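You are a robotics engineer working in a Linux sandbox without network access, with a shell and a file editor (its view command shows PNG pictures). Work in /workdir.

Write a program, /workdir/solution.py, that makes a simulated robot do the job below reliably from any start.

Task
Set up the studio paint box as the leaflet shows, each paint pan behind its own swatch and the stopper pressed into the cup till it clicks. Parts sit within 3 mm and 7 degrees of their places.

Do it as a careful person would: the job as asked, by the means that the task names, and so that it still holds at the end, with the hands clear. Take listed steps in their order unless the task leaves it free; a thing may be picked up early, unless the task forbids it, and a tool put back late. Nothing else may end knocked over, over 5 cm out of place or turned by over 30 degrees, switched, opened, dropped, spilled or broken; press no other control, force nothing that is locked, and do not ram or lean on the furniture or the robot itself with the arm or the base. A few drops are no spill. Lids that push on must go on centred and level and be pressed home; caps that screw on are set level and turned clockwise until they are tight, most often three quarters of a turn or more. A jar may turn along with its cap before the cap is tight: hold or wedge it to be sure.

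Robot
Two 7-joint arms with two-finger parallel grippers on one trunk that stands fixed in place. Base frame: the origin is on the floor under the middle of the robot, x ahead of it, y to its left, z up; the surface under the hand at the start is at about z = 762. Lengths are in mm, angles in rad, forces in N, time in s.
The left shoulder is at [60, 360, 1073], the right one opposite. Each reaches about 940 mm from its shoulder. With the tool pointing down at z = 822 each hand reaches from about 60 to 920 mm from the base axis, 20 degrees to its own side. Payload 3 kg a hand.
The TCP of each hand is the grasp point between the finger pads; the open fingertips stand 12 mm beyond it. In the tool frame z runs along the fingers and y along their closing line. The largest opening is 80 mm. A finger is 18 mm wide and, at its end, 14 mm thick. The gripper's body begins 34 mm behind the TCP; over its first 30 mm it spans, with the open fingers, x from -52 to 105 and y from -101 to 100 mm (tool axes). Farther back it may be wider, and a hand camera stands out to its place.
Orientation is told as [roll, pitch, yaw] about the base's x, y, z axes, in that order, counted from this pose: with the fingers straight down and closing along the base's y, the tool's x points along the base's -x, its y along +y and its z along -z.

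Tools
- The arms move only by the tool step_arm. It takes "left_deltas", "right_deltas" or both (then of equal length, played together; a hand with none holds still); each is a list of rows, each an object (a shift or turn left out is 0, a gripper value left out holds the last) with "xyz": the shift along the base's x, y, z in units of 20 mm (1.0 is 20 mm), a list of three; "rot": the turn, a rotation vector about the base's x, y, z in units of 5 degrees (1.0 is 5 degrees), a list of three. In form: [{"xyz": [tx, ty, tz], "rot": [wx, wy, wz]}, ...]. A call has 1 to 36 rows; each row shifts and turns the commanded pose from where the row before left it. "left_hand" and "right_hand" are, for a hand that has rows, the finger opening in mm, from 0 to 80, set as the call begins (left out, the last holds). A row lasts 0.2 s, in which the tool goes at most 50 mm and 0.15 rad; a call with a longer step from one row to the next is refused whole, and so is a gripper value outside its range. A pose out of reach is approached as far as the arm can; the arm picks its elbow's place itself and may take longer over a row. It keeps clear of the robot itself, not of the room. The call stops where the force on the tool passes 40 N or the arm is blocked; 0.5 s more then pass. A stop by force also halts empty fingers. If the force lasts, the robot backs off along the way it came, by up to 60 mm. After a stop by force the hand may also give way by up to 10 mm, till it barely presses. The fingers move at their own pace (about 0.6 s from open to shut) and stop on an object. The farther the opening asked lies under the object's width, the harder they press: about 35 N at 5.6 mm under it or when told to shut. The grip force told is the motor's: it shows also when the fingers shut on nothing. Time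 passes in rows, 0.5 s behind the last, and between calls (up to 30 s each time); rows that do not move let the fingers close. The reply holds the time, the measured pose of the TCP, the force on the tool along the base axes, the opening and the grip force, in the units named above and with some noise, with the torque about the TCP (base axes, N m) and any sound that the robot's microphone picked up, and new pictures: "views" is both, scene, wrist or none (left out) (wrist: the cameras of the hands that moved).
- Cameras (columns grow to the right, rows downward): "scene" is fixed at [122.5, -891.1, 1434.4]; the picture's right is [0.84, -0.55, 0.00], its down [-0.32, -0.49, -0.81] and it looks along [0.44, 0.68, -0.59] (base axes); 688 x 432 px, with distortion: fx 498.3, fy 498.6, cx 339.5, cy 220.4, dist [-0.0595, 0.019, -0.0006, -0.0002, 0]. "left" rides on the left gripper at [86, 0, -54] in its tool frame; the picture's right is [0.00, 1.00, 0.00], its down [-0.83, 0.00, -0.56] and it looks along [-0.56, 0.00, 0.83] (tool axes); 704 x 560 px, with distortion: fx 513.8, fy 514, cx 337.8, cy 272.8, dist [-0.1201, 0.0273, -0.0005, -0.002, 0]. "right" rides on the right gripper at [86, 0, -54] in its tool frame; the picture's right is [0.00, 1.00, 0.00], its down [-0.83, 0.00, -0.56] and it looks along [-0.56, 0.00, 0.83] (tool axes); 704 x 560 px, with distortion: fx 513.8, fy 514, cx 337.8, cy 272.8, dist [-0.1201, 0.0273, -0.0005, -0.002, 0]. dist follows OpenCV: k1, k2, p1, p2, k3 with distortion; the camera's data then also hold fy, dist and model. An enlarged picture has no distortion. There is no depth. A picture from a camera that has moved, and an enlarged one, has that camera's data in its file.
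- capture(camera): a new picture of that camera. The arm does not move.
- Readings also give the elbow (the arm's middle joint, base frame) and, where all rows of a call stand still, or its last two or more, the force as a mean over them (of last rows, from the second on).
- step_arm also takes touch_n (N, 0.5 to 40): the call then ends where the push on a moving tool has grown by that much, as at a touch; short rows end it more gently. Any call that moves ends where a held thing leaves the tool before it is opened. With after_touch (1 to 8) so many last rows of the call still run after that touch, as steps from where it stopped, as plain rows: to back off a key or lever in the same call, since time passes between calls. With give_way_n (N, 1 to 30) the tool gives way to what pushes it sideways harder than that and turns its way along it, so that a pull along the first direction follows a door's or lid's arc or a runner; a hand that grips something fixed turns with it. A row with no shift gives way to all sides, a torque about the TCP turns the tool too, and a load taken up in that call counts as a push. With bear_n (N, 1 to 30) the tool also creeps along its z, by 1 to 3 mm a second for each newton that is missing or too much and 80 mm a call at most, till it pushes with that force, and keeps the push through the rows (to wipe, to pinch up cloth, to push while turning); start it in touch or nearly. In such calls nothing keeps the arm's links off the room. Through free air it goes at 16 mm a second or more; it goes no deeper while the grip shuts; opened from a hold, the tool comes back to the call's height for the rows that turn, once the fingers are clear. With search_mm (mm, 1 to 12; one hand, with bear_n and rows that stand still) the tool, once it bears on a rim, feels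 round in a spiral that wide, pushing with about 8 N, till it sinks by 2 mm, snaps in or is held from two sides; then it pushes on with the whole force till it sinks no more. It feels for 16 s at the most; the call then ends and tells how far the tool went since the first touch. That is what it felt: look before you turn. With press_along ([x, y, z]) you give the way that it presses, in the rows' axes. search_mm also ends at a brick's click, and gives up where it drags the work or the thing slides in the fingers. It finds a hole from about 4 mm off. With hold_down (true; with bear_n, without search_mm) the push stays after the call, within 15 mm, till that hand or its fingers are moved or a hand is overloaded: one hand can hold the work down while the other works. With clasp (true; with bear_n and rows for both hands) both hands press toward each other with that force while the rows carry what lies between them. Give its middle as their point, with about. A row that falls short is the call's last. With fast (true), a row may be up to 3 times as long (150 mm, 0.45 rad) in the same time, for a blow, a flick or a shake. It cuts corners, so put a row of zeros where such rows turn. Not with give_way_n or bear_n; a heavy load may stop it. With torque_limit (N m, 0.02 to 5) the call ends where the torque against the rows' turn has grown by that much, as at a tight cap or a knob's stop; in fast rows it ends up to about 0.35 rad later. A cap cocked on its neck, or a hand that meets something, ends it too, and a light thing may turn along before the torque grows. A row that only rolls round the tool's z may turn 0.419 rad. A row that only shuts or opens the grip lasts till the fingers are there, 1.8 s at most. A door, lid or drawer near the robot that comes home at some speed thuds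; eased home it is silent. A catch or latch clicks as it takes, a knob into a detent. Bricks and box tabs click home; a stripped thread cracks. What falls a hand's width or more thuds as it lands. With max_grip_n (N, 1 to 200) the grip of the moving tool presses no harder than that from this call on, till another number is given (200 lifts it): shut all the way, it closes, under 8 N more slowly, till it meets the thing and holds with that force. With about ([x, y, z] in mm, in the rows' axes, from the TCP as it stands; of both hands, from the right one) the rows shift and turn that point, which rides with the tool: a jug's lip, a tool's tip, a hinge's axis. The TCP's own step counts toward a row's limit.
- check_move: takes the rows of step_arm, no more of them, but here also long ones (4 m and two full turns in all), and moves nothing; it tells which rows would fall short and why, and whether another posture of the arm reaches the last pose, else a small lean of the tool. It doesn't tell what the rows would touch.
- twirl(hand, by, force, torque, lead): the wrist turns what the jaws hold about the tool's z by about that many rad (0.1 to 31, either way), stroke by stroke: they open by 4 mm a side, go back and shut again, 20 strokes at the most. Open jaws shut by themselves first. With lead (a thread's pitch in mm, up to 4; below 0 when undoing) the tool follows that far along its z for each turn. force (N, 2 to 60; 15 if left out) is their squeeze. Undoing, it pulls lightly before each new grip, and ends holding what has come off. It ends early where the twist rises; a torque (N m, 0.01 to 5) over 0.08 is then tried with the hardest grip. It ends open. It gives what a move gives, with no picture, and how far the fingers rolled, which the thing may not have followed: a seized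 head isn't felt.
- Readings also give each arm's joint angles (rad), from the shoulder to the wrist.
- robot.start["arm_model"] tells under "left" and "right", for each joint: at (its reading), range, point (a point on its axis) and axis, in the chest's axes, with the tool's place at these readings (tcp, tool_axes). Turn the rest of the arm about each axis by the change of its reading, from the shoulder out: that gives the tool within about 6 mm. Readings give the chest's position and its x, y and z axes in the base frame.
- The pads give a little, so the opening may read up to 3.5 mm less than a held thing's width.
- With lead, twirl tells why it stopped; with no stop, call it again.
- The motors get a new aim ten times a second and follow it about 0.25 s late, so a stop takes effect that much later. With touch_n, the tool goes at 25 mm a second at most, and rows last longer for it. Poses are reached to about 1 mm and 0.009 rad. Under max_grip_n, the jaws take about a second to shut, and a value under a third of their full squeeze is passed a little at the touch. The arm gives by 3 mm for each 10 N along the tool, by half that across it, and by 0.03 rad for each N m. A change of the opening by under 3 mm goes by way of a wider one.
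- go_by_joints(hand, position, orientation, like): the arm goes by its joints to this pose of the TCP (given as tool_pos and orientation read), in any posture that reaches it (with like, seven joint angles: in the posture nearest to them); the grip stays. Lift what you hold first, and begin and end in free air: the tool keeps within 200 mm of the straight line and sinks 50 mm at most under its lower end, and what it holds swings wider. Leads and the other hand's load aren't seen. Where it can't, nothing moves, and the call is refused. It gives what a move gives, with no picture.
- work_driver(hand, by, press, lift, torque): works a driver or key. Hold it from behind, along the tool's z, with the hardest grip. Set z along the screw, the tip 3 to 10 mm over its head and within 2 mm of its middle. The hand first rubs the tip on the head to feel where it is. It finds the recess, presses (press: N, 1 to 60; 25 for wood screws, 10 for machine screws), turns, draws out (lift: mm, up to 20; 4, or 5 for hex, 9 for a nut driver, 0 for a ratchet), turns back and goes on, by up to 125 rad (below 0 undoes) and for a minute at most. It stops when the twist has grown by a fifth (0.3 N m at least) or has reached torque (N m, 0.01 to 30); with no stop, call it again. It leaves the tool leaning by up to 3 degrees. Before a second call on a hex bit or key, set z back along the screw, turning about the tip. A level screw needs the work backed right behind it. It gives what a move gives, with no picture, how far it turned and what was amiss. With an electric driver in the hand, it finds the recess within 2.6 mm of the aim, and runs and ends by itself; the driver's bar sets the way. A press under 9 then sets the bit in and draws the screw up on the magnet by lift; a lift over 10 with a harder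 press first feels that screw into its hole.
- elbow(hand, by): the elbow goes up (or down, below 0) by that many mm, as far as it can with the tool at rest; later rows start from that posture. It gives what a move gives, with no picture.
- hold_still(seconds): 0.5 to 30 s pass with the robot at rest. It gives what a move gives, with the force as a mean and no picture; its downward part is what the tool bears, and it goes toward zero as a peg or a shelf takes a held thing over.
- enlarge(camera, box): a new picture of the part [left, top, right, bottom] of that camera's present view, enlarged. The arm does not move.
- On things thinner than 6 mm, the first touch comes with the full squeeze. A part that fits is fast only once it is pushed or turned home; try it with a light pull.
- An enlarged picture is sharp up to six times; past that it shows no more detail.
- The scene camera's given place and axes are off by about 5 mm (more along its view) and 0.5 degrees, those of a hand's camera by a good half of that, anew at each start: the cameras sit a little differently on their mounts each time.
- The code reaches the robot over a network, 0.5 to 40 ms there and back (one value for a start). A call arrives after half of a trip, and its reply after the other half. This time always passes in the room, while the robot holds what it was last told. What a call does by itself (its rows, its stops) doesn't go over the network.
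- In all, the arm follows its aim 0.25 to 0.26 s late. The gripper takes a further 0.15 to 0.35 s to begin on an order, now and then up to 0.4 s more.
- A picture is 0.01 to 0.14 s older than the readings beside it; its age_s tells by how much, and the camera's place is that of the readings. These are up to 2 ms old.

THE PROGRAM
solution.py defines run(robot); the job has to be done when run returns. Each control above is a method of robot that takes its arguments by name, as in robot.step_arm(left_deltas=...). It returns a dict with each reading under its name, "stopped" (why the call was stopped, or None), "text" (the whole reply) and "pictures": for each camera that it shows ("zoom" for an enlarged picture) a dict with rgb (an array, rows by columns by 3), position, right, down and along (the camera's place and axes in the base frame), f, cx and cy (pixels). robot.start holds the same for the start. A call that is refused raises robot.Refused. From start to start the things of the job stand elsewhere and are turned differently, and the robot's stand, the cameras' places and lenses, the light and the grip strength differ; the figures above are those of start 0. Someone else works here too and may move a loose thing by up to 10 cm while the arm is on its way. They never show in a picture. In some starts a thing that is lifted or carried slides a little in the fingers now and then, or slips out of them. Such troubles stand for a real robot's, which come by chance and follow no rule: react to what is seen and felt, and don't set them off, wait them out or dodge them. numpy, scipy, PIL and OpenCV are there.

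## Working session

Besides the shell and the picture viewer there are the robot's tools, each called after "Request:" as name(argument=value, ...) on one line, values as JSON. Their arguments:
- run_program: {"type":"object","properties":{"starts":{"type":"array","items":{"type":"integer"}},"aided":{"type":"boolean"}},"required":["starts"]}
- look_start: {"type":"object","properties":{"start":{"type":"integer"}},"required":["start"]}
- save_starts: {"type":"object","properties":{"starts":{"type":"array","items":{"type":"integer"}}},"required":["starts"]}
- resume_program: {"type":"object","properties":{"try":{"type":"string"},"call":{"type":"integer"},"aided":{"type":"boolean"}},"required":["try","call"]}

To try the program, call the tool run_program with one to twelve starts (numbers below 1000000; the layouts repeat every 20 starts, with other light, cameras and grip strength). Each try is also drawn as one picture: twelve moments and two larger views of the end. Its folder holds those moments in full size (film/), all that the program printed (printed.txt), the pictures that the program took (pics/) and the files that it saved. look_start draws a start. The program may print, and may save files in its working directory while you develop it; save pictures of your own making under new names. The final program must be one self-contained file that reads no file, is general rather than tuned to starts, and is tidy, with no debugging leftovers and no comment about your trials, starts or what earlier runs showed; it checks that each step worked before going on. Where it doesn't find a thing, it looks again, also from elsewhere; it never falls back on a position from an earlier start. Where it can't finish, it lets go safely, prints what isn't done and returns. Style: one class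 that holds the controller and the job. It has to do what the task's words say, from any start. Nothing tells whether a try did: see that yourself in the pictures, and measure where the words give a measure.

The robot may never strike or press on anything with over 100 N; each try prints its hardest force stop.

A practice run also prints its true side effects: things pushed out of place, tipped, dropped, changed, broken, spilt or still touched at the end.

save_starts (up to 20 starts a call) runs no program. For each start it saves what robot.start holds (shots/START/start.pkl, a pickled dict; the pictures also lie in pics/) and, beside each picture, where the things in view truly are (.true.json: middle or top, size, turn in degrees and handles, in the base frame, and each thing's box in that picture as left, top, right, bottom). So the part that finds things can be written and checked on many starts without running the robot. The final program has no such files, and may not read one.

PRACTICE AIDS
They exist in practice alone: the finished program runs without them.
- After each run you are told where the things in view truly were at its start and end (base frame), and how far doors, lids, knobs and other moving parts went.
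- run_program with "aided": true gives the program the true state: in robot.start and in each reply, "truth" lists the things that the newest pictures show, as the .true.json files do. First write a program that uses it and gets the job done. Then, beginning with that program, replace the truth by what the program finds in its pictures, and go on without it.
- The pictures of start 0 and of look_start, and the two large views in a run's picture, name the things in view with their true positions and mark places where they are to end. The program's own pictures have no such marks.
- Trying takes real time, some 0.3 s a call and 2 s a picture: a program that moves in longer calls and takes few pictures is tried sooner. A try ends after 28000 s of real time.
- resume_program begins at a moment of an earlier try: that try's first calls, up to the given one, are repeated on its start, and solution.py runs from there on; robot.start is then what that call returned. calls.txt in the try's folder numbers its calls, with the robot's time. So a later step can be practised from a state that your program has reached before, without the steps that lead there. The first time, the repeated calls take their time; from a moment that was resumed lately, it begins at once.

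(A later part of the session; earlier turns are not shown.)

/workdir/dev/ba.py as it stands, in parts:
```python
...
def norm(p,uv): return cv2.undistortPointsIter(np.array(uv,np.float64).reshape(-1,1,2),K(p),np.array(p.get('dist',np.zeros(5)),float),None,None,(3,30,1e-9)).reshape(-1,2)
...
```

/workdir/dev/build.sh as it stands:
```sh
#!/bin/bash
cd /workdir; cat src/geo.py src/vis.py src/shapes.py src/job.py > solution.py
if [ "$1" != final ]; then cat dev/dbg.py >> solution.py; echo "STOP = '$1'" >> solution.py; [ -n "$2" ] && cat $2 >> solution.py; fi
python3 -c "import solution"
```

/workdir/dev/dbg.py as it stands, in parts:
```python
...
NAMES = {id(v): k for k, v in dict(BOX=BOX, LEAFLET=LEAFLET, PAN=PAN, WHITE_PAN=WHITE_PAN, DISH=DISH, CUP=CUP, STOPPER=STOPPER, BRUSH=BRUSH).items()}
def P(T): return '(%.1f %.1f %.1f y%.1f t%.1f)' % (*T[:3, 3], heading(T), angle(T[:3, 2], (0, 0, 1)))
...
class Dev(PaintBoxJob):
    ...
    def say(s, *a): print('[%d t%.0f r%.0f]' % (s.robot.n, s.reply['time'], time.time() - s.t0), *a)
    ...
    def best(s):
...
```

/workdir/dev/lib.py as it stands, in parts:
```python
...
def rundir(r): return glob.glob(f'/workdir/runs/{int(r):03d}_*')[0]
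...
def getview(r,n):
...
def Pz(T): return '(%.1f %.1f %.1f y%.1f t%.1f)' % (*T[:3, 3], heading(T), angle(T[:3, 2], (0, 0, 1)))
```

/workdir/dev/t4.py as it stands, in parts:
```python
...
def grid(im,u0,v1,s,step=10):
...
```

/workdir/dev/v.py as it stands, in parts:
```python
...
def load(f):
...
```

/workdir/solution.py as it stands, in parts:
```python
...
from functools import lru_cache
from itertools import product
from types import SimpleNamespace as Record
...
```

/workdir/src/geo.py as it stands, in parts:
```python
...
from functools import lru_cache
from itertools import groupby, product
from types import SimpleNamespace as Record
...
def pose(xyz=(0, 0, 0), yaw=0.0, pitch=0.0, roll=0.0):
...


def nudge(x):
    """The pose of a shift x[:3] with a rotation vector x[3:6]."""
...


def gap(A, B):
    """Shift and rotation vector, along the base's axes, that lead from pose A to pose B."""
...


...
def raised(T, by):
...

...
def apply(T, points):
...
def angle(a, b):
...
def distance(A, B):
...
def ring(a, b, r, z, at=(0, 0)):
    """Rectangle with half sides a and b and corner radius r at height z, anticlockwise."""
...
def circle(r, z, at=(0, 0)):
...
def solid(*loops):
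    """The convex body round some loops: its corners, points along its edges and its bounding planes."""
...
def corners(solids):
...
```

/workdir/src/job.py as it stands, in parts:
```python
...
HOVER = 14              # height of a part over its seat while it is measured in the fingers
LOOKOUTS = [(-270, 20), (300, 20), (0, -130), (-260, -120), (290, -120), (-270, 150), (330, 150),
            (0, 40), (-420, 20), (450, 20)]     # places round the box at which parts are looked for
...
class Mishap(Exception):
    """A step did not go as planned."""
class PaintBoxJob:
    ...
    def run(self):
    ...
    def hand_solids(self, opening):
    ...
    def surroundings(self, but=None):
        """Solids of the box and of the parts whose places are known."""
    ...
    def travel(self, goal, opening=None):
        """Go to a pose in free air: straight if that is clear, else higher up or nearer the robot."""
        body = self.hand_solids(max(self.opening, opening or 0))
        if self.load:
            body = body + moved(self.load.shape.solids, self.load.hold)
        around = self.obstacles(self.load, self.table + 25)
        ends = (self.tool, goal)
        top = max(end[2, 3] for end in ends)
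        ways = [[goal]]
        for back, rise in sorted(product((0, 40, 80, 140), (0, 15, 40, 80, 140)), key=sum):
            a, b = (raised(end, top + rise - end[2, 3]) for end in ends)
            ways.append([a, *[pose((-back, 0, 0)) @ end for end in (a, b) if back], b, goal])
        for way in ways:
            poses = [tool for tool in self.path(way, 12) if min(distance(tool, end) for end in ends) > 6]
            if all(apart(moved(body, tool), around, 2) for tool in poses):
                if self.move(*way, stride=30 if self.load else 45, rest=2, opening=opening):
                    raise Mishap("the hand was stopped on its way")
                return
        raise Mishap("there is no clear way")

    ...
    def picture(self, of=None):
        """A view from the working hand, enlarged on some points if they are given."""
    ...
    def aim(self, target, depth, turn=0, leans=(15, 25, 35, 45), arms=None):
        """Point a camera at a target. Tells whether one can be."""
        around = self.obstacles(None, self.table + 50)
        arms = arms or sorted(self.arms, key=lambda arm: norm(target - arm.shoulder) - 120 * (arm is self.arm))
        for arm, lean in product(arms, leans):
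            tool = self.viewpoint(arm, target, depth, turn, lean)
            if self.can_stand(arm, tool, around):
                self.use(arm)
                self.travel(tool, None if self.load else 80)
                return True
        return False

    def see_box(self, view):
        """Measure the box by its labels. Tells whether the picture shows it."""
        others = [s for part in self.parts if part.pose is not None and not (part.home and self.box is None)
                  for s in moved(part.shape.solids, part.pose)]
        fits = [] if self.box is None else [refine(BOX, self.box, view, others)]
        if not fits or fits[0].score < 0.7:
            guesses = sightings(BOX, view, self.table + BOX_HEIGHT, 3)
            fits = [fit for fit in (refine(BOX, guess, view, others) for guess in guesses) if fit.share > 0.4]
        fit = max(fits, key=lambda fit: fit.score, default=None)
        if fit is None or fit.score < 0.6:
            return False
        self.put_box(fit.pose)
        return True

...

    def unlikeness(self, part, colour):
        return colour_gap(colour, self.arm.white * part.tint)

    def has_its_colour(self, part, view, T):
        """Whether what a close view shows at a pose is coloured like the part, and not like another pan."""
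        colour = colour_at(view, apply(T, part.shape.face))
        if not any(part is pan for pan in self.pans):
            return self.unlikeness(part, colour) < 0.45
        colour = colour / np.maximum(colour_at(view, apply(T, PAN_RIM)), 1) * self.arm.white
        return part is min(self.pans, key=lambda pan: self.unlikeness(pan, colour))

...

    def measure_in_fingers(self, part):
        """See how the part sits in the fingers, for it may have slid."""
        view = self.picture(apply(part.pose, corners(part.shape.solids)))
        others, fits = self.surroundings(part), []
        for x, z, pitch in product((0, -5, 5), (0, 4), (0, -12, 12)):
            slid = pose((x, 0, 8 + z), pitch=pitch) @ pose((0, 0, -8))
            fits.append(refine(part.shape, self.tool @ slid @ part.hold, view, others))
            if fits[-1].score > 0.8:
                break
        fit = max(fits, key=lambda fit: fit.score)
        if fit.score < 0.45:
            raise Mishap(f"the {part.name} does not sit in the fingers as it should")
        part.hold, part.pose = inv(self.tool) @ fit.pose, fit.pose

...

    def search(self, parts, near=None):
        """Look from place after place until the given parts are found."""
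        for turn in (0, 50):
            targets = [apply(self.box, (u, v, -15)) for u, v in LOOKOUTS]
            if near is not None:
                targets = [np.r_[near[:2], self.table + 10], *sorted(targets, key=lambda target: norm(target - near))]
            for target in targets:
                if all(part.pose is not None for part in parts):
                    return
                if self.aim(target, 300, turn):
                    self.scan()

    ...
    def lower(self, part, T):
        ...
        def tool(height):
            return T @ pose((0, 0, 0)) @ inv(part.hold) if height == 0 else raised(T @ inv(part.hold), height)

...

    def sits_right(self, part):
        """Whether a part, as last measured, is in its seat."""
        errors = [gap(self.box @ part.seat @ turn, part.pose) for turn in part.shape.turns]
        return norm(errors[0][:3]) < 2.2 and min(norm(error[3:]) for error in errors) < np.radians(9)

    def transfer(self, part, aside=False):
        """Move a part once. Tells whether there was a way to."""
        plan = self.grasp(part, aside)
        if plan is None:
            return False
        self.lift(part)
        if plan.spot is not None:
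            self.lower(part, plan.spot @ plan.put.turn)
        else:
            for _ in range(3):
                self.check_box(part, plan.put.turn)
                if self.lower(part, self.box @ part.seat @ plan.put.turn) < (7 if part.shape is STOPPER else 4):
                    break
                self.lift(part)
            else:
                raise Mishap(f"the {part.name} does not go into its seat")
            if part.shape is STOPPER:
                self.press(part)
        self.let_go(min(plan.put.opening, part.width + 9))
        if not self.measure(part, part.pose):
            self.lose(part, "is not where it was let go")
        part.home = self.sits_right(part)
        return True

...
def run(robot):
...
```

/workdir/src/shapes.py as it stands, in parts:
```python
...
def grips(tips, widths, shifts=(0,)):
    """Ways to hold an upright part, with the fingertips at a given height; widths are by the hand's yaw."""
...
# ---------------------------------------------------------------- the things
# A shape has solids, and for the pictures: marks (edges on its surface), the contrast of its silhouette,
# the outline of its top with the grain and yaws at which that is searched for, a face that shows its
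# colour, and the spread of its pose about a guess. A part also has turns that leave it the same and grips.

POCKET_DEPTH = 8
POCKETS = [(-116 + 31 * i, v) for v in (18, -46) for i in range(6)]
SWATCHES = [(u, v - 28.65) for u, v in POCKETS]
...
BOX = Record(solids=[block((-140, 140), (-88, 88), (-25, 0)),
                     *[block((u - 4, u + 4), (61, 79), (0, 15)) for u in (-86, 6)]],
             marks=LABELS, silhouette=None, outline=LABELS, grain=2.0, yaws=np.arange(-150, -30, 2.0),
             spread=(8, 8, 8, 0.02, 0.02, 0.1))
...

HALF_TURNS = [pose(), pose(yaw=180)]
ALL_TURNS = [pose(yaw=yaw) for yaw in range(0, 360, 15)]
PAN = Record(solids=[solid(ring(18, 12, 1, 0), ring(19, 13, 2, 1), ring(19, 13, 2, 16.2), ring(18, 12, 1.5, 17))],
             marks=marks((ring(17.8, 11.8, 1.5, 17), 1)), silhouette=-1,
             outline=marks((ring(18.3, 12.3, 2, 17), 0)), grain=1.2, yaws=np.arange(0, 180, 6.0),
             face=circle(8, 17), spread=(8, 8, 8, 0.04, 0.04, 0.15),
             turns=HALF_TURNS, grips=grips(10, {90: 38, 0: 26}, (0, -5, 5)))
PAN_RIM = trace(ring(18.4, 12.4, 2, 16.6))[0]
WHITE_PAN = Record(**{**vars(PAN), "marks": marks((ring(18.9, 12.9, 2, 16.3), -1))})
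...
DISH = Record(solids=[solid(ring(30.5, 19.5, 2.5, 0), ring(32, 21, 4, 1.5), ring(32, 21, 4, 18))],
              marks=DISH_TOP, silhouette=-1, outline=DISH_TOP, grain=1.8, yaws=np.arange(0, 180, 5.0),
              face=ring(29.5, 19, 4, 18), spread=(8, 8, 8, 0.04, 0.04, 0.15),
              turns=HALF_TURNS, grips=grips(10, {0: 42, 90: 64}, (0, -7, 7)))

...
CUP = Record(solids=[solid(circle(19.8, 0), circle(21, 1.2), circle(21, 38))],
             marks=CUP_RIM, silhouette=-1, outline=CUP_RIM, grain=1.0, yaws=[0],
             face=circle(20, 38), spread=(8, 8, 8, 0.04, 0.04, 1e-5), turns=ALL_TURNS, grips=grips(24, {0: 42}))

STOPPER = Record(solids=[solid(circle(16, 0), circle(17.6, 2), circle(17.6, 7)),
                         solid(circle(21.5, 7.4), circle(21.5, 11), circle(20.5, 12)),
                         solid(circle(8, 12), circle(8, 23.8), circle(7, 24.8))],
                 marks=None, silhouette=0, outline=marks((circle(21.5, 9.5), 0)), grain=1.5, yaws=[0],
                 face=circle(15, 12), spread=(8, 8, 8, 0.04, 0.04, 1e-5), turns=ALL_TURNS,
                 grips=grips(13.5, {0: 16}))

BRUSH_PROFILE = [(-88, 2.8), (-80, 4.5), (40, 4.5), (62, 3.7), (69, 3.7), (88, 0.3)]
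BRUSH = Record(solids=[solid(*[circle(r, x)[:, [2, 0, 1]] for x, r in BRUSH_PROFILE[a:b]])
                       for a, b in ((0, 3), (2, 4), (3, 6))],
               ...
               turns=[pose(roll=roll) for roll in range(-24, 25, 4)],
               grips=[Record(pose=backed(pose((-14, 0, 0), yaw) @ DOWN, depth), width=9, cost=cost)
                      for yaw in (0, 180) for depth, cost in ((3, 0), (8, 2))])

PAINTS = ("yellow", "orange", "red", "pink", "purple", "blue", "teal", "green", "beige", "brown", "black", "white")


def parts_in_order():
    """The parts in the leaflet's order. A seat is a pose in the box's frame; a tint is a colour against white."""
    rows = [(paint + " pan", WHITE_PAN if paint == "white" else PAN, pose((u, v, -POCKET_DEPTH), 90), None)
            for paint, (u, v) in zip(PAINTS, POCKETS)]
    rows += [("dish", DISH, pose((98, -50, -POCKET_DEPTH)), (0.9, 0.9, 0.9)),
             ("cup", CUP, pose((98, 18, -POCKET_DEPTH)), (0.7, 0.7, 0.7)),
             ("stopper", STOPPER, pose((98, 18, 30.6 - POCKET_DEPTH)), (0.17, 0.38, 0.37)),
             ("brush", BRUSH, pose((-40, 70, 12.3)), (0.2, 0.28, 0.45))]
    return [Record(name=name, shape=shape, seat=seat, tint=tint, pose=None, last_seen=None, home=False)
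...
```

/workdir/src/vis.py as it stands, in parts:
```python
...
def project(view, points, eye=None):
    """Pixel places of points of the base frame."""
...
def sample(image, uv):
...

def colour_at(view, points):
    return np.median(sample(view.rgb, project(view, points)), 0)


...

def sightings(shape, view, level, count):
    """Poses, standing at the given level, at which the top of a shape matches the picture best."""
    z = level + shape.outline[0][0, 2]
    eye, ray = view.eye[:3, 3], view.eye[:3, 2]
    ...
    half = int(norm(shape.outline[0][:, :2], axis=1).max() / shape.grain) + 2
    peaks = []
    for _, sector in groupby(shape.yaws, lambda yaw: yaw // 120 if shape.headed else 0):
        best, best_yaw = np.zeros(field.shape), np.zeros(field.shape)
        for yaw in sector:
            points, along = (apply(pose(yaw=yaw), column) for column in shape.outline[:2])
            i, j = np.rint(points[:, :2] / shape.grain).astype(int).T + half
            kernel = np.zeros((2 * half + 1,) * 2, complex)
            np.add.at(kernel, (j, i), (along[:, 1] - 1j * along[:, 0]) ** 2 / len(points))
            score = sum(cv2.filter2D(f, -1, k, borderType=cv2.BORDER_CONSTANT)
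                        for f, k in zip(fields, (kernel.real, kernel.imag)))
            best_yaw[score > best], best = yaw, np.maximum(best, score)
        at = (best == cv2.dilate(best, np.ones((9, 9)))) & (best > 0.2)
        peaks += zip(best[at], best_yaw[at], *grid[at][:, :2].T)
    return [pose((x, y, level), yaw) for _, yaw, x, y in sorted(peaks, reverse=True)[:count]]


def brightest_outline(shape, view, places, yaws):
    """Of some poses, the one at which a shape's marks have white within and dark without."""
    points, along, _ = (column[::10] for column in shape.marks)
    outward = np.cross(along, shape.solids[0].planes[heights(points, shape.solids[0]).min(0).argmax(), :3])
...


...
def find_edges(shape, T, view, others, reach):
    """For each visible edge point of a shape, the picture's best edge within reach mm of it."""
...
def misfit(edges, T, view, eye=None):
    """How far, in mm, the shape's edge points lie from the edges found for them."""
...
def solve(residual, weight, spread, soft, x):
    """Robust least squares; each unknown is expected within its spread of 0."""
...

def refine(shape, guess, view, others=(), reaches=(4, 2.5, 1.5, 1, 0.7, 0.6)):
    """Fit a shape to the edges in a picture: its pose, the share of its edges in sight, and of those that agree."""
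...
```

View /workdir/dev/out/a.png

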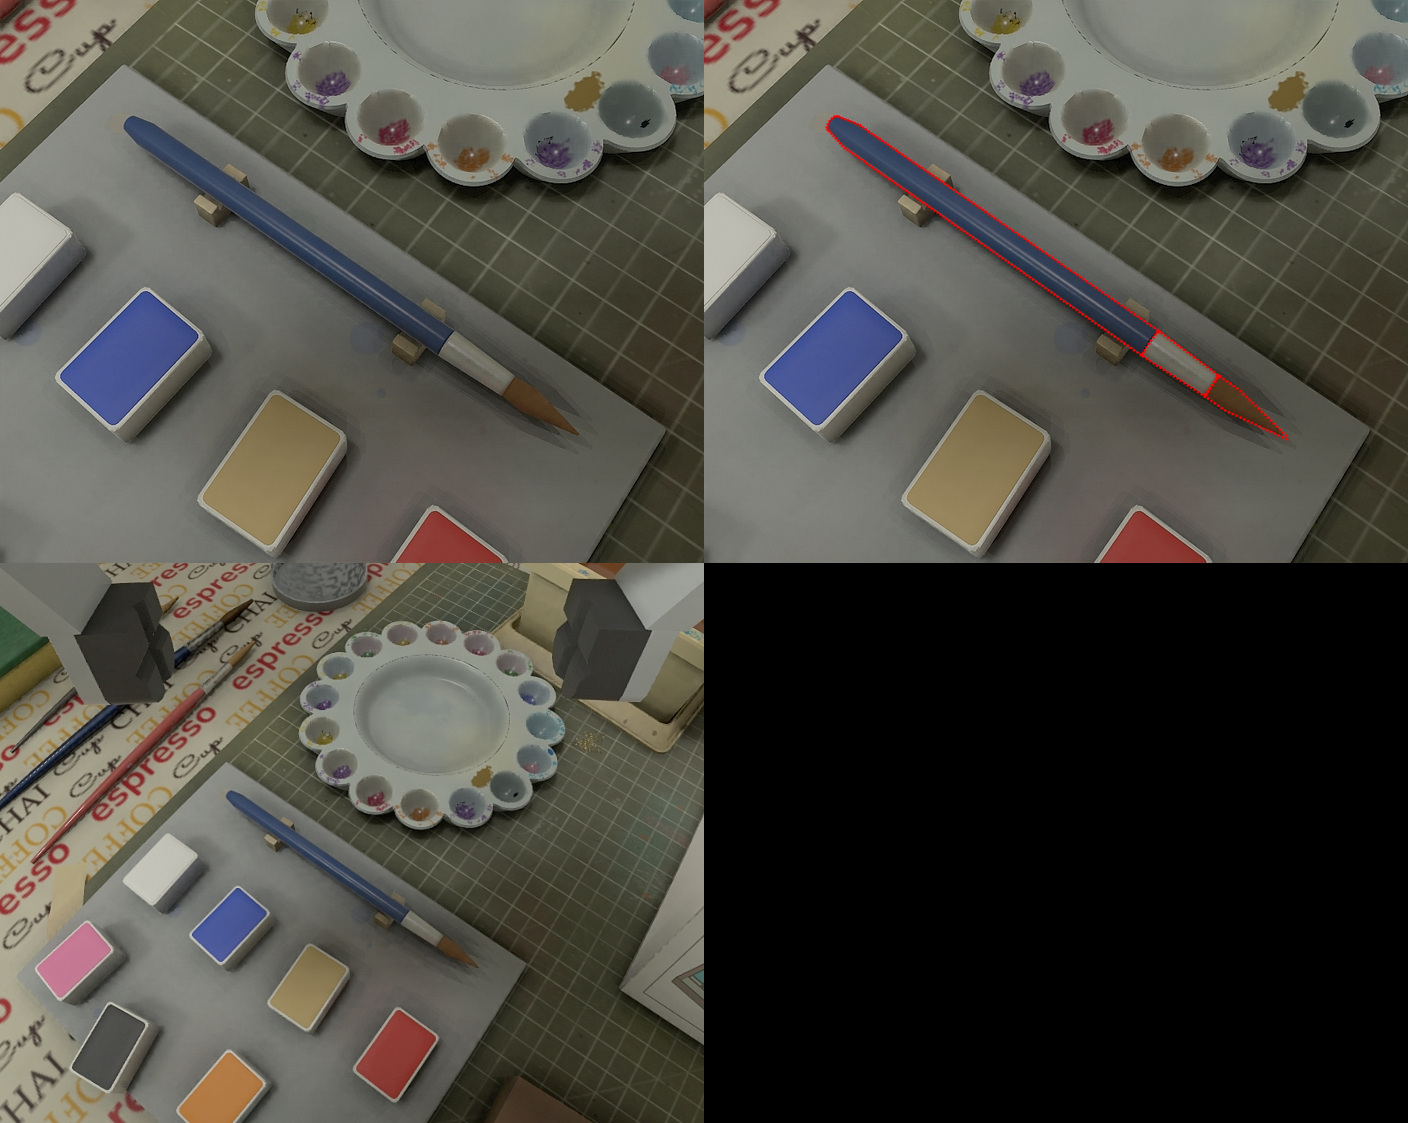

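```bash
cd /workdir; cat > dev/ed.py <<'E'
V='/workdir/src/vis.py';S='/workdir/src/shapes.py';J='/workdir/src/job.py';G='/workdir/src/geo.py';D='/workdir/dev/dbg.py'
def sub(f,a,b):
    s=open(f).read(); assert s.count(a)==1,(f,s.count(a),a); open(f,'w').write(s.replace(a,b))
def between(f,a,b,new):
    s=open(f).read(); assert s.count(a)==1,(f,s.count(a),a); i=s.index(a); j=s.index(b,i+len(a)) if b else len(s); open(f,'w').write(s[:i]+new+s[j:])
E
cd dev; python3 - <<'E'
from ed import *
sub(G,"from itertools import groupby, product","from itertools import product")
between(V,"    peaks = []\n","\n\ndef brightest_outline",'''    best, best_yaw = np.zeros(field.shape), np.zeros(field.shape)
    for yaw in shape.yaws:
        points, along = (apply(pose(yaw=yaw), column) for column in shape.outline[:2])
        i, j = np.rint(points[:, :2] / shape.grain).astype(int).T + half
        kernel = np.zeros((2 * half + 1,) * 2, complex)
        np.add.at(kernel, (j, i), (along[:, 1] - 1j * along[:, 0]) ** 2 / len(points))
        score = sum(cv2.filter2D(f, -1, k, borderType=cv2.BORDER_CONSTANT)
                    for f, k in zip(fields, (kernel.real, kernel.imag)))
        best_yaw[score > best], best = yaw, np.maximum(best, score)
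    j, i = np.nonzero((best == cv2.dilate(best, np.ones((9, 9)))) & (best > 0.2))
    return [pose((*grid[j[k], i[k], :2], level), best_yaw[j[k], i[k]]) for k in np.argsort(-best[j, i])[:count]]
''')
between(V,"def colour_at(","\n\ndef sightings",'''def colours_at(view, points):
    return sample(view.rgb, project(view, points))


def colour_at(view, points):
    return np.median(colours_at(view, points), 0)


def colour_gap(a, b):
    """How unlike colours are; hue counts for more than brightness."""
    a, b = a + 4, b + 4
    top_a, top_b = a.max(-1, keepdims=True), b.max(-1, keepdims=True)
    return np.hypot(norm(a / top_a - b / top_b, axis=-1), 0.3 * np.log(top_a / top_b)[..., 0])
''')
between(V,"def refine(",None,'''def refine(shape, guess, view, others=(), reaches=(4, 2.5, 1.5, 1, 0.7, 0.6), freedom=1.0):
    """Fit a shape to the edges in a picture: its pose, the share of its edges in sight, and of those that agree."""
    x, spread = np.zeros(6), np.multiply(shape.spread, freedom)
    for reach in reaches:
        edges = find_edges(shape, guess @ nudge(x), view, others, reach)
        if edges is None:
            return Record(pose=guess, share=0.0, score=0.0)
        x = solve(lambda x: misfit(edges, guess @ nudge(x), view), edges.weight, spread, reach / 3, x)
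    T = guess @ nudge(x)
    agree = (edges.weight > 0.1) & (abs(misfit(edges, T, view)) < max(0.35, 1.2 / edges.scale))
    return Record(pose=T, share=edges.share, score=agree.mean())
''')
sub(S,'''face=circle(8, 17), spread=(8, 8, 8, 0.04, 0.04, 0.15),
             turns=HALF_TURNS,''','''face=circle(8, 17), slides=STAY, spread=(8, 8, 8, 0.04, 0.04, 0.15),
             turns=HALF_TURNS, axes=(0, 2),''')
sub(S,'''face=ring(29.5, 19, 4, 18), spread=(8, 8, 8, 0.04, 0.04, 0.15),
              turns=HALF_TURNS,''','''face=ring(29.5, 19, 4, 18), slides=STAY, spread=(8, 8, 8, 0.04, 0.04, 0.15),
              turns=HALF_TURNS, axes=(0, 2),''')
sub(S,'''face=circle(20, 38), spread=(8, 8, 8, 0.04, 0.04, 1e-5), turns=ALL_TURNS, grips''','''face=circle(20, 38), slides=STAY, spread=(8, 8, 8, 0.04, 0.04, 1e-5),
             turns=ALL_TURNS, axes=(2,), grips''')
sub(S,'''face=circle(15, 12), spread=(8, 8, 8, 0.04, 0.04, 1e-5), turns=ALL_TURNS,
                 grips''','''face=circle(15, 12), slides=STAY, spread=(8, 8, 8, 0.04, 0.04, 1e-5),
                 turns=ALL_TURNS, axes=(2,), grips''')
sub(S,"HALF_TURNS = [","STAY = [pose()]\nHALF_TURNS = [")
between(S,"BRUSH = Record(","               grips=[Record(pose=backed",'''BRUSH_BANDS = [(x, tint) for xs, tint in (((-85, -60, -30, 0, 20, 37), (0.2, 0.28, 0.45)),
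                                          ((43, 51, 59), (0.6, 0.6, 0.6)),
                                          ((66, 71, 76), (0.33, 0.21, 0.11))) for x in xs]
BRUSH = Record(solids=[solid(*[circle(r, x)[:, [2, 0, 1]] for x, r in BRUSH_PROFILE[a:b]])
                       for a, b in ((0, 3), (2, 4), (3, 6))],
               marks=None, silhouette=0,
               outline=marks((ring(64, 4.5, 0, 0), 0)), grain=1.8, yaws=np.arange(0, 180, 2.5),
               face=[(x, 0, 0) for x, _ in BRUSH_BANDS],
               slides=[turn @ pose((x, 0, 0)) for turn in HALF_TURNS for x in range(-20, 70, 2)],
               spread=(8, 8, 8, 1e-5, 0.03, 0.1),
               turns=[pose(roll=roll) for roll in range(-24, 25, 4)], axes=(0,),
''')
sub(S,"pose((-40, 70, 12.3)), (0.2, 0.28, 0.45))]","pose((-40, 70, 12.3)), [tint for _, tint in BRUSH_BANDS])]")
between(S,"# A shape has solids,","\nPOCKET_DEPTH",'''# A shape has solids, and for the pictures: marks (edges on its surface), the contrast of its silhouette,
# the outline of its top with the grain and yaws at which that is searched for, and the spread of its pose
# about a guess. A part also has a face that shows its colours, slides that its outline leaves in doubt,
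# turns that leave it the same, axes that have to lie as in its seat, and grips.
''')
between(J,"    def unlikeness(","    def search(",'''    def unlikeness(self, part, colours):
        return colour_gap(colours, self.arm.white * part.tint).mean(-1)

    def recognise(self, shape, guess, others):
        """Look closely for a shape near a pose. Gives the part that is there, if any, and its pose."""
        view = self.picture(apply(guess, corners(shape.solids)))
        upright, free = (refine(shape, guess, view, others, freedom=freedom) for freedom in (UPRIGHT, 1.0))
        fit = free if free.score > upright.score + 0.03 else upright
        if fit.score < 0.6 or fit.share < 0.25:
            return None, None
        colours = colours_at(view, apply(fit.pose, shape.face))
        if shape in (PAN, WHITE_PAN):
            colours *= self.arm.white / np.maximum(colour_at(view, apply(fit.pose, PAN_RIM)), 1)
        rivals = self.pans if shape in (PAN, WHITE_PAN) else [part for part in self.parts if part.shape is shape]
        part = min(rivals, key=lambda part: self.unlikeness(part, colours))
        return part if part.shape is shape and self.unlikeness(part, colours) < 0.4 else None, fit.pose

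    def measure(self, part, guess):
        """Look closely at where a part should be. Tells whether it is there."""
        found, T = self.recognise(part.shape, guess, self.surroundings(part))
        if found is part:
            part.pose = T
        return found is part

    def measure_in_fingers(self, part):
        """See how the part sits in the fingers, for it may have slid."""
        view = self.picture(apply(part.pose, corners(part.shape.solids)))
        others = self.surroundings(part)
        fits = [refine(part.shape, part.pose, view, others, (1.5, 1, 0.7, 0.6))]
        for x, z, pitch in product((0, -5, 5), (0, 4), (0, -12, 12)):
            if fits[-1].score > 0.9:
                break
            slid = pose((x, 0, 8 + z), pitch=pitch) @ pose((0, 0, -8))
            fits.append(refine(part.shape, self.tool @ slid @ part.hold, view, others))
        fit = max(fits, key=lambda fit: fit.score)
        if fit.score < 0.45:
            raise Mishap(f"the {part.name} does not sit in the fingers as it should")
        part.hold, part.pose = inv(self.tool) @ fit.pose, fit.pose

    def vacant(self, T):
        return all(part.pose is None or distance(part.pose, T) > 15 for part in self.parts)

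    def leads(self, shape, view, level):
        """Poses in a wide view at which a loose part of some shape may lie, the likeliest first."""
        parts = [part for part in self.parts if part.shape is shape and not part.home]
        others, leads = self.surroundings(), []
        for guess in sightings(shape, view, level - corners(shape.solids)[:, 2].min(), 24) if parts else []:
            colours = colours_at(view, np.array([apply(guess @ slide, shape.face) for slide in shape.slides]))
            unlike = np.min([self.unlikeness(part, colours) for part in parts], 0)
            guess = guess @ shape.slides[unlike.argmin()]
            if unlike.min() < 0.35 and self.vacant(guess):
                fit = refine(shape, guess, view, others, freedom=RESTING)
                if fit.score > 0.6 and fit.share > 0.45 and distance(fit.pose, guess) < 20:
                    leads.append(Record(shape=shape, pose=fit.pose, merit=fit.score - unlike.min()))
        return leads

    def scan(self):
        """Find, in the present view, the loose parts that lie where none is known to."""
        view = self.picture()
        leads = [lead for shape in SHAPES for lead in self.leads(shape, view, self.table + 12)]
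        settled, misses = [], 0
        for lead in sorted(leads, key=lambda lead: -lead.merit):
            if misses < 4 and self.vacant(lead.pose) and any(part.pose is None for part in self.parts):
                part, T = self.recognise(lead.shape, lead.pose, self.surroundings())
                if part is None or part.home or part.name in settled:
                    misses += 1
                else:
                    part.pose = T
                    settled.append(part.name)

''')
sub(S,"\nPAINTS = (","\nSHAPES = (PAN, WHITE_PAN, DISH, CUP, STOPPER, BRUSH)\nUPRIGHT = (1, 1, 1, 0.05, 0.05, 1)      # shares of the spread for a part that is taken to stand level\nRESTING = (1, 1, 0.2, 0.1, 0.1, 1)      # and for one whose height is roughly known too\n\nPAINTS = (")
sub(J,'''if shape in (PAN, WHITE_PAN):
            colours *= self.arm.white / np.maximum(colour_at(view, apply(fit.pose, PAN_RIM)), 1)
        rivals = self.pans if shape in (PAN, WHITE_PAN) else [part for part in self.parts if part.shape is shape]
''','''rivals = [part for part in self.parts if part.shape is shape]
        if shape is PAN or shape is WHITE_PAN:
            rivals = self.pans
            colours *= self.arm.white / np.maximum(colour_at(view, apply(fit.pose, PAN_RIM)), 1)
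''')
between(J,"    def sits_right(","    def transfer(",'''    def sits_right(self, part):
        """Whether a part, as last measured, is in its seat."""
        seat = self.box @ part.seat
        askew = min(max(angle((seat @ turn)[:3, k], part.pose[:3, k]) for k in part.shape.axes)
                    for turn in part.shape.turns)
        return distance(seat, part.pose) < 2.2 and askew < 5

''')
sub(J,'''            return T @ pose((0, 0, 0)) @ inv(part.hold) if height == 0 else raised(T @ inv(part.hold), height)''','''            return raised(T @ inv(part.hold), height)''')
sub(J,"- 120 * (arm is self.arm)","- 60 * (arm is self.arm)")
sub(J,"LOOKOUTS = [(-270, 20), (300, 20),","LOOKOUTS = [(-270, 45), (300, 45),")
sub(J,"self.aim(target, 300, turn)","self.aim(target, 330, turn)")
sub(J,'''        body = self.hand_solids(max(self.opening, opening or 0))
''','''        if opening is None and norm(gap(self.tool, goal) / (4, 4, 4, 0.03, 0.03, 0.03)) < 1:
            return
        body = self.hand_solids(max(self.opening, opening or 0))
''')
between(D,"    def has_its_colour(","    def measure_in_fingers(",'''    def recognise(s, shape, guess, others):
        part, T = super().recognise(shape, guess, others); v = s.last; g = ''
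        if T is not None:
            c = colours_at(v, apply(T, shape.face)); pan = shape is PAN or shape is WHITE_PAN
            if pan: c *= s.arm.white / np.maximum(colour_at(v, apply(T, PAN_RIM)), 1)
            g = sorted((round(float(s.unlikeness(p, c)), 2), p.name.split()[0]) for p in (s.pans if pan else [p for p in s.parts if p.shape is shape]))[:2]
        s.say('  see', NAMES[id(shape)], part and part.name, '' if T is None else P(T), 's%.2f/%.2f v%.2f' % (v.log[0][3], v.log[1][3], v.log[0][4]), '' if T is None else gap(guess, T)[:3], g); return part, T
''')
E
cat > t14.py <<'E'
from lib import *
class R:
    start=pickle.load(open('/workdir/shots/0/start.pkl','rb'))
job=PaintBoxJob(R); job.table=759.4
import re
txt=open(rundir(6)+'/printed.txt').read()
tints=eval(re.findall(r'tints (.*)',txt)[-1])
for p,t in zip(job.pans,tints): p.tint=np.array(t)/100
for n in (36,47,56,58,60,62):
    v=getview(6,n); job.arm.white=v.m['white']; job.box=v.m['box']; t=time.time()
    L=[l for sh in SHAPES for l in job.leads(sh,v,job.table+12)]
    print(n,'%.1f'%(time.time()-t))
    for l in sorted(L,key=lambda l:-l.merit): print('    ',[s is l.shape for s in SHAPES].index(True),Pz(l.pose),round(l.merit,2))
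E
python3 t14.py
```

```text
36 7.5
     0 (491.5 125.8 770.0 y12.6 t0.0) 0.76
     5 (638.8 86.5 776.5 y-90.0 t0.0) 0.74
     5 (638.8 86.5 776.5 y-90.0 t0.0) 0.74
     1 (574.4 173.6 771.7 y1.4 t0.0) 0.69
     0 (510.3 2.1 769.3 y125.9 t0.0) 0.68
     0 (575.1 12.0 771.4 y-0.1 t0.1) 0.66
     0 (575.1 119.8 771.1 y177.1 t0.0) 0.64
     0 (575.2 65.9 771.2 y4.1 t0.1) 0.55
47 6.9
     0 (509.4 -446.1 769.5 y2.9 t0.1) 0.94
     0 (509.3 -554.8 769.2 y175.0 t0.1) 0.9
     0 (509.4 -500.6 768.9 y-1.2 t0.2) 0.9
     4 (601.8 -551.2 770.2 y0.0 t0.1) 0.84
     0 (509.4 -392.0 769.4 y176.1 t0.0) 0.78
     3 (602.4 -483.4 769.7 y-0.0 t0.1) 0.74
     2 (684.1 -550.0 764.4 y54.7 t0.3) 0.51
     1 (670.6 -565.0 771.7 y148.8 t0.0) 0.49
56 4.1
     0 (466.1 -138.7 771.2 y3.0 t0.1) 0.4
58 5.8
     0 (491.0 125.5 770.5 y12.6 t0.1) 0.85
     0 (509.7 2.4 771.0 y126.0 t0.1) 0.77
     0 (508.6 65.4 771.0 y-1.8 t0.0) 0.75
     0 (574.0 119.0 771.7 y177.5 t0.0) 0.72
     0 (508.9 173.2 771.2 y175.0 t0.1) 0.7
     0 (574.6 11.3 770.6 y0.2 t0.1) 0.7
     0 (463.1 -98.5 772.6 y3.3 t0.0) 0.42
60 6.8
     0 (509.8 -554.9 770.4 y174.5 t0.1) 0.9
     0 (509.3 -446.6 770.8 y3.0 t0.1) 0.89
     0 (509.3 -392.7 770.6 y176.1 t0.1) 0.88
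     0 (510.0 -500.9 770.1 y-1.3 t0.1) 0.84
     1 (529.0 -600.0 769.0 y90.3 t0.1) 0.37
62 7.6
     1 (575.0 174.1 769.5 y0.9 t0.1) 0.89
     0 (575.1 66.1 769.1 y4.1 t0.1) 0.89
     5 (636.9 88.4 776.1 y-90.1 t0.0) 0.87
     5 (636.9 88.4 776.1 y-90.1 t0.0) 0.87
     5 (636.9 88.4 776.2 y-90.1 t0.0) 0.84
     0 (575.0 11.9 769.3 y0.0 t0.0) 0.84
     0 (508.7 174.5 769.1 y175.3 t0.0) 0.81
     0 (575.0 120.0 769.7 y-2.9 t0.0) 0.73
     0 (508.8 66.0 769.6 y-1.8 t0.0) 0.68
     0 (490.7 126.2 769.2 y12.6 t0.1) 0.66
     0 (661.8 46.5 768.6 y90.0 t0.1) 0.44
```

```bash
cd /workdir/dev; cat > t15.py <<'E'
exec(open('t14.py').read().split('for n in')[0])
n=36;v=getview(6,n); job.arm.white=v.m['white']; job.box=v.m['box']
for g in sightings(PAN,v,job.table+12,10):
    c=colours_at(v,apply(g,PAN.face)); u=sorted((round(float(job.unlikeness(p,c)),2),p.name) for p in job.pans)[0]
    print(Pz(g),u,[ (round(f.score,2),Pz(f.pose)) for f in (refine(PAN,g,v,freedom=fr) for fr in (RESTING,UPRIGHT))])
import cProfile
cProfile.run("[l for sh in SHAPES for l in job.leads(sh,v,job.table+12)]",sort='tottime')
E
python3 t15.py | head -32 | cut -c1-220
```

```text
(508.8 173.8 771.4 y174.0 t0.0) (0.03, 'pink pan') [(np.float64(0.59), '(509.8 174.4 768.3 y175.3 t0.0)'), (np.float64(0.74), '(510.1 174.7 766.7 y175.2 t0.0)')]
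(573.6 173.8 771.4 y0.0 t0.0) (0.02, 'white pan') [(np.float64(0.29), '(575.4 174.1 769.6 y1.6 t0.0)'), (np.float64(0.44), '(582.9 177.5 754.3 y1.0 t0.0)')]
(508.8 65.8 771.4 y0.0 t0.0) (0.06, 'orange pan') [(np.float64(0.55), '(509.6 65.5 770.2 y-1.9 t0.0)'), (np.float64(0.55), '(509.6 65.4 769.8 y-1.9 t0.0)')]
(510.0 3.4 771.4 y126.0 t0.0) (0.07, 'teal pan') [(np.float64(0.76), '(510.3 2.1 769.3 y125.9 t0.0)'), (np.float64(0.9), '(511.2 -0.1 763.4 y126.2 t0.0)')]
(574.8 13.0 771.4 y0.0 t0.0) (0.1, 'red pan') [(np.float64(0.76), '(575.1 12.0 771.4 y-0.1 t0.1)'), (np.float64(0.76), '(575.1 12.0 771.4 y-0.1 t0.0)')]
(573.6 119.8 771.4 y174.0 t0.0) (0.13, 'blue pan') [(np.float64(0.77), '(575.1 119.8 771.1 y177.1 t0.0)'), (np.float64(0.77), '(575.2 119.8 770.8 y177.1 t0.0)')]
(574.8 65.8 771.4 y6.0 t0.0) (0.16, 'beige pan') [(np.float64(0.71), '(575.2 65.9 771.2 y4.1 t0.1)'), (np.float64(0.72), '(575.2 65.8 771.1 y4.1 t0.0)')]
(492.0 127.0 771.4 y12.0 t0.0) (0.15, 'black pan') [(np.float64(0.91), '(491.5 125.8 770.0 y12.6 t0.0)'), (np.float64(0.94), '(491.6 125.8 769.5 y12.5 t0.0)')]
(468.0 -67.4 771.4 y6.0 t0.0) (0.17, 'brown pan') [(np.float64(0.23), '(464.2 -69.6 771.9 y2.3 t0.0)'), (np.float64(0.49), '(467.3 -34.2 820.6 y3.4 t0.0)')]
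(472.8 -93.8 771.4 y0.0 t0.0) (0.16, 'brown pan') [(np.float64(0.31), '(475.7 -95.7 771.8 y2.4 t0.0)'), (np.float64(0.27), '(471.2 -75.7 799.1 y2.5 t0.0)')]
         444705 function calls in 6.597 seconds

   Ordered by: internal time

   ncalls  tottime  percall  cumtime  percall filename:lineno(function)
      340    2.610    0.008    2.610    0.008 {filter2D}
    13508    0.551    0.000    0.551    0.000 {method 'reduce' of 'numpy.ufunc' objects}
     3640    0.415    0.000    0.816    0.000 <string>:169(project)
      346    0.326    0.001    2.079    0.006 <string>:263(find_edges)
      692    0.256    0.000    0.580    0.001 <string>:146(hidden)
    11217    0.229    0.000    0.253    0.000 <string>:55(apply)
     3288    0.207    0.000    0.282    0.000 <string>:20(pose)
     1179    0.207    0.000    0.207    0.000 {remap}
        6    0.195    0.033    3.178    0.530 <string>:206(sightings)
      343    0.135    0.000    1.113    0.003 <string>:296(solve)
     4743    0.105    0.000    0.209    0.000 _linalg.py:557(inv)
     2818    0.101    0.000    0.101    0.000 <string>:128(heights)
    11127    0.079    0.000    0.079    0.000 _methods.py:98(_clip)
     2804    0.064    0.000    0.064    0.000 {Rodrigues}
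     3640    0.062    0.000    0.069    0.000 shape_base.py:380(stack)
     1485    0.048    0.000    0.148    0.000 _methods.py:117(_mean)
      346    0.047    0.000    0.920    0.003 <string>:248(model_edges)
```

```bash
cd /workdir/dev; python3 - <<'E'
from ed import *
sub(V,"    return [pose((*grid[j[k], i[k], :2], level), best_yaw[j[k], i[k]]) for k in np.argsort(-best[j, i])[:count]]",
"""    return [Record(pose=pose((*grid[j[k], i[k], :2], level), best_yaw[j[k], i[k]]), score=best[j[k], i[k]])
            for k in np.argsort(-best[j, i])[:count]]""")
sub(J,"(refine(BOX, guess, view, others) for guess in guesses)","(refine(BOX, guess.pose, view, others) for guess in guesses)")
between(J,"    def leads(","    def scan(",'''    def leads(self, shape, view, level):
        """Poses in a wide view at which a loose part of some shape may lie, by its outline and its colour."""
        parts, leads = [part for part in self.parts if part.shape is shape and not part.home], []
        for guess in sightings(shape, view, level - corners(shape.solids)[:, 2].min(), 24) if parts else []:
            colours = colours_at(view, np.array([apply(guess.pose @ slide, shape.face) for slide in shape.slides]))
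            unlike = np.min([self.unlikeness(part, colours) for part in parts], 0)
            leads.append(Record(shape=shape, pose=guess.pose @ shape.slides[unlike.argmin()],
                                merit=guess.score - unlike.min(), s=guess.score))
        return [lead for lead in leads if lead.merit > 0.1]

''')
E
sed -i 's/round(l.merit,2))/round(l.merit,2),round(l.s,2))/; s/key=lambda l:-l.merit)/key=lambda l:-l.merit)[:17]/' t14.py; python3 t14.py
```

```text
36 4.0
     1 (573.6 173.8 771.4 y0.0 t0.0) 0.92 0.94
     0 (508.8 173.8 771.4 y174.0 t0.0) 0.91 0.94
     0 (508.8 65.8 771.4 y0.0 t0.0) 0.86 0.92
     0 (510.0 3.4 771.4 y126.0 t0.0) 0.84 0.91
     0 (574.8 13.0 771.4 y0.0 t0.0) 0.81 0.91
     0 (573.6 119.8 771.4 y174.0 t0.0) 0.74 0.87
     0 (574.8 65.8 771.4 y6.0 t0.0) 0.71 0.86
     0 (492.0 127.0 771.4 y12.0 t0.0) 0.68 0.83
     5 (639.9 85.0 775.9 y-90.0 t0.0) 0.68 0.8
     5 (639.9 85.6 775.9 y-90.0 t0.0) 0.63 0.74
     0 (573.6 173.8 771.4 y0.0 t0.0) 0.48 0.94
     0 (468.0 -67.4 771.4 y6.0 t0.0) 0.46 0.63
     1 (492.0 127.0 771.4 y12.0 t0.0) 0.46 0.83
     0 (472.8 -93.8 771.4 y0.0 t0.0) 0.44 0.6
     0 (570.0 93.4 771.4 y0.0 t0.0) 0.4 0.51
     1 (508.8 173.8 771.4 y174.0 t0.0) 0.39 0.94
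     1 (625.2 188.2 771.4 y0.0 t0.0) 0.39 0.5
47 4.0
     0 (509.4 -554.2 771.4 y174.0 t0.0) 0.87 0.91
     0 (509.4 -446.2 771.4 y0.0 t0.0) 0.85 0.91
     0 (508.2 -500.2 771.4 y0.0 t0.0) 0.84 0.9
     4 (601.7 -551.8 771.4 y0.0 t0.0) 0.75 0.82
     2 (678.0 -547.2 771.4 y55.0 t0.0) 0.71 0.81
     3 (601.7 -483.4 771.4 y0.0 t0.0) 0.71 0.78
     0 (509.4 -393.4 771.4 y174.0 t0.0) 0.7 0.89
     1 (671.4 -561.4 771.4 y150.0 t0.0) 0.53 0.7
     1 (687.0 -319.0 771.4 y12.0 t0.0) 0.49 0.53
     1 (687.0 -536.2 771.4 y150.0 t0.0) 0.48 0.68
     3 (588.7 -542.4 771.4 y0.0 t0.0) 0.47 0.76
     1 (695.4 -316.6 771.4 y18.0 t0.0) 0.45 0.49
     3 (507.7 -499.4 771.4 y0.0 t0.0) 0.38 0.54
     3 (506.7 -451.4 771.4 y0.0 t0.0) 0.37 0.55
     5 (675.1 -427.9 775.9 y-90.0 t0.0) 0.36 0.81
     0 (687.0 -536.2 771.4 y150.0 t0.0) 0.35 0.68
     0 (522.6 -356.2 771.4 y0.0 t0.0) 0.35 0.55
56 3.8
     0 (471.4 -229.4 771.4 y0.0 t0.0) 0.56 0.79
     0 (466.6 -140.6 771.4 y6.0 t0.0) 0.54 0.79
     0 (465.4 -110.6 771.4 y6.0 t0.0) 0.54 0.8
     0 (464.2 -80.6 771.4 y6.0 t0.0) 0.53 0.79
     0 (469.0 -170.6 771.4 y6.0 t0.0) 0.53 0.76
     0 (470.2 -200.6 771.4 y6.0 t0.0) 0.49 0.72
     0 (536.2 -225.8 771.4 y6.0 t0.0) 0.46 0.72
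     0 (535.0 -194.6 771.4 y6.0 t0.0) 0.42 0.71
     0 (506.2 -338.6 771.4 y0.0 t0.0) 0.42 0.61
     0 (527.8 -107.0 771.4 y6.0 t0.0) 0.41 0.73
     0 (530.2 -137.0 771.4 y6.0 t0.0) 0.41 0.71
     0 (533.8 -164.6 771.4 y6.0 t0.0) 0.37 0.68
     0 (502.6 -164.6 771.4 y90.0 t0.0) 0.35 0.6
     5 (428.2 -119.7 775.9 y-87.5 t0.0) 0.34 0.8
     0 (526.6 -77.0 771.4 y6.0 t0.0) 0.33 0.64
     5 (506.0 -180.1 775.9 y-87.5 t0.0) 0.33 0.7
     0 (497.8 -74.6 771.4 y90.0 t0.0) 0.33 0.66
58 2.9
     0 (507.7 172.1 771.4 y174.0 t0.0) 0.9 0.92
     0 (507.7 65.3 771.4 y0.0 t0.0) 0.85 0.92
     0 (508.9 2.9 771.4 y126.0 t0.0) 0.84 0.92
     0 (572.5 11.3 771.4 y0.0 t0.0) 0.81 0.89
     0 (490.9 124.1 771.4 y12.0 t0.0) 0.76 0.85
     0 (572.5 118.1 771.4 y174.0 t0.0) 0.66 0.72
     0 (463.3 -70.3 771.4 y6.0 t0.0) 0.46 0.71
     1 (490.9 124.1 771.4 y12.0 t0.0) 0.4 0.85
     0 (508.9 -33.1 771.4 y6.0 t0.0) 0.39 0.56
     0 (520.9 -31.9 771.4 y6.0 t0.0) 0.35 0.51
     1 (507.7 172.1 771.4 y174.0 t0.0) 0.35 0.92
     1 (486.1 89.3 771.4 y6.0 t0.0) 0.31 0.51
     0 (480.1 0.5 771.4 y90.0 t0.0) 0.3 0.5
     3 (478.2 116.0 771.4 y0.0 t0.0) 0.28 0.41
     3 (492.2 154.0 771.4 y0.0 t0.0) 0.27 0.45
     0 (464.5 -100.3 771.4 y0.0 t0.0) 0.26 0.49
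     3 (493.2 61.0 771.4 y0.0 t0.0) 0.26 0.42
60 2.9
     0 (507.9 -446.9 771.4 y6.0 t0.0) 0.9 0.91
     0 (509.1 -553.7 771.4 y174.0 t0.0) 0.87 0.9
     0 (509.1 -500.9 771.4 y0.0 t0.0) 0.85 0.89
     0 (507.9 -392.9 771.4 y174.0 t0.0) 0.81 0.89
     4 (593.9 -549.9 771.4 y0.0 t0.0) 0.41 0.47
     3 (495.6 -548.7 771.4 y0.0 t0.0) 0.36 0.51
     1 (480.3 -386.9 771.4 y90.0 t0.0) 0.34 0.51
     1 (338.7 -370.1 771.4 y0.0 t0.0) 0.33 0.57
     0 (363.9 -325.7 771.4 y0.0 t0.0) 0.32 0.57
     1 (363.9 -325.7 771.4 y0.0 t0.0) 0.32 0.57
     0 (338.7 -370.1 771.4 y0.0 t0.0) 0.31 0.57
     3 (492.6 -498.7 771.4 y0.0 t0.0) 0.3 0.47
     3 (492.6 -450.7 771.4 y0.0 t0.0) 0.29 0.47
     0 (501.9 -595.7 771.4 y90.0 t0.0) 0.29 0.51
     0 (509.1 -355.7 771.4 y0.0 t0.0) 0.29 0.49
     1 (444.3 -463.7 771.4 y0.0 t0.0) 0.28 0.53
     0 (444.3 -456.5 771.4 y0.0 t0.0) 0.28 0.51
62 2.8
     1 (575.0 173.3 771.4 y0.0 t0.0) 0.92 0.94
     0 (509.0 173.3 771.4 y174.0 t0.0) 0.89 0.94
     0 (575.0 65.3 771.4 y6.0 t0.0) 0.81 0.9
     0 (575.0 12.5 771.4 y0.0 t0.0) 0.77 0.93
     0 (575.0 119.3 771.4 y0.0 t0.0) 0.74 0.9
     5 (636.5 88.8 775.9 y-90.0 t0.0) 0.69 0.78
     5 (638.3 89.8 775.9 y-90.0 t0.0) 0.67 0.74
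     0 (492.2 124.1 771.4 y12.0 t0.0) 0.67 0.85
     5 (638.3 90.0 775.9 y-90.0 t0.0) 0.64 0.71
     0 (510.2 65.3 771.4 y0.0 t0.0) 0.5 0.66
     1 (492.2 124.1 771.4 y12.0 t0.0) 0.48 0.85
     0 (575.0 173.3 771.4 y0.0 t0.0) 0.45 0.94
     1 (575.0 65.3 771.4 y6.0 t0.0) 0.45 0.9
     1 (509.0 173.3 771.4 y174.0 t0.0) 0.39 0.94
     0 (833.0 -4.3 771.4 y90.0 t0.0) 0.39 0.59
     0 (661.4 56.9 771.4 y90.0 t0.0) 0.38 0.59
     1 (584.6 257.3 771.4 y0.0 t0.0) 0.36 0.53
```

```bash
cd /workdir/dev; python3 - <<'E'
from ed import *
sub(J,", s=guess.score))",'))')
sub(J,"lead.merit > 0.1]","lead.merit > 0.42]")
sub(J,"misses < 4 and","misses < 3 and")
sub(J,'''        upright, free = (refine(shape, guess, view, others, freedom=freedom) for freedom in (UPRIGHT, 1.0))
''','''        upright = refine(shape, guess, view, others, freedom=UPRIGHT)
        free = refine(shape, upright.pose, view, others)
''')
sub(S,"\nRESTING = (1, 1, 0.2, 0.1, 0.1, 1)      # and for one whose height is roughly known too","")
E
./build.sh none
```

```text
(no output)
```

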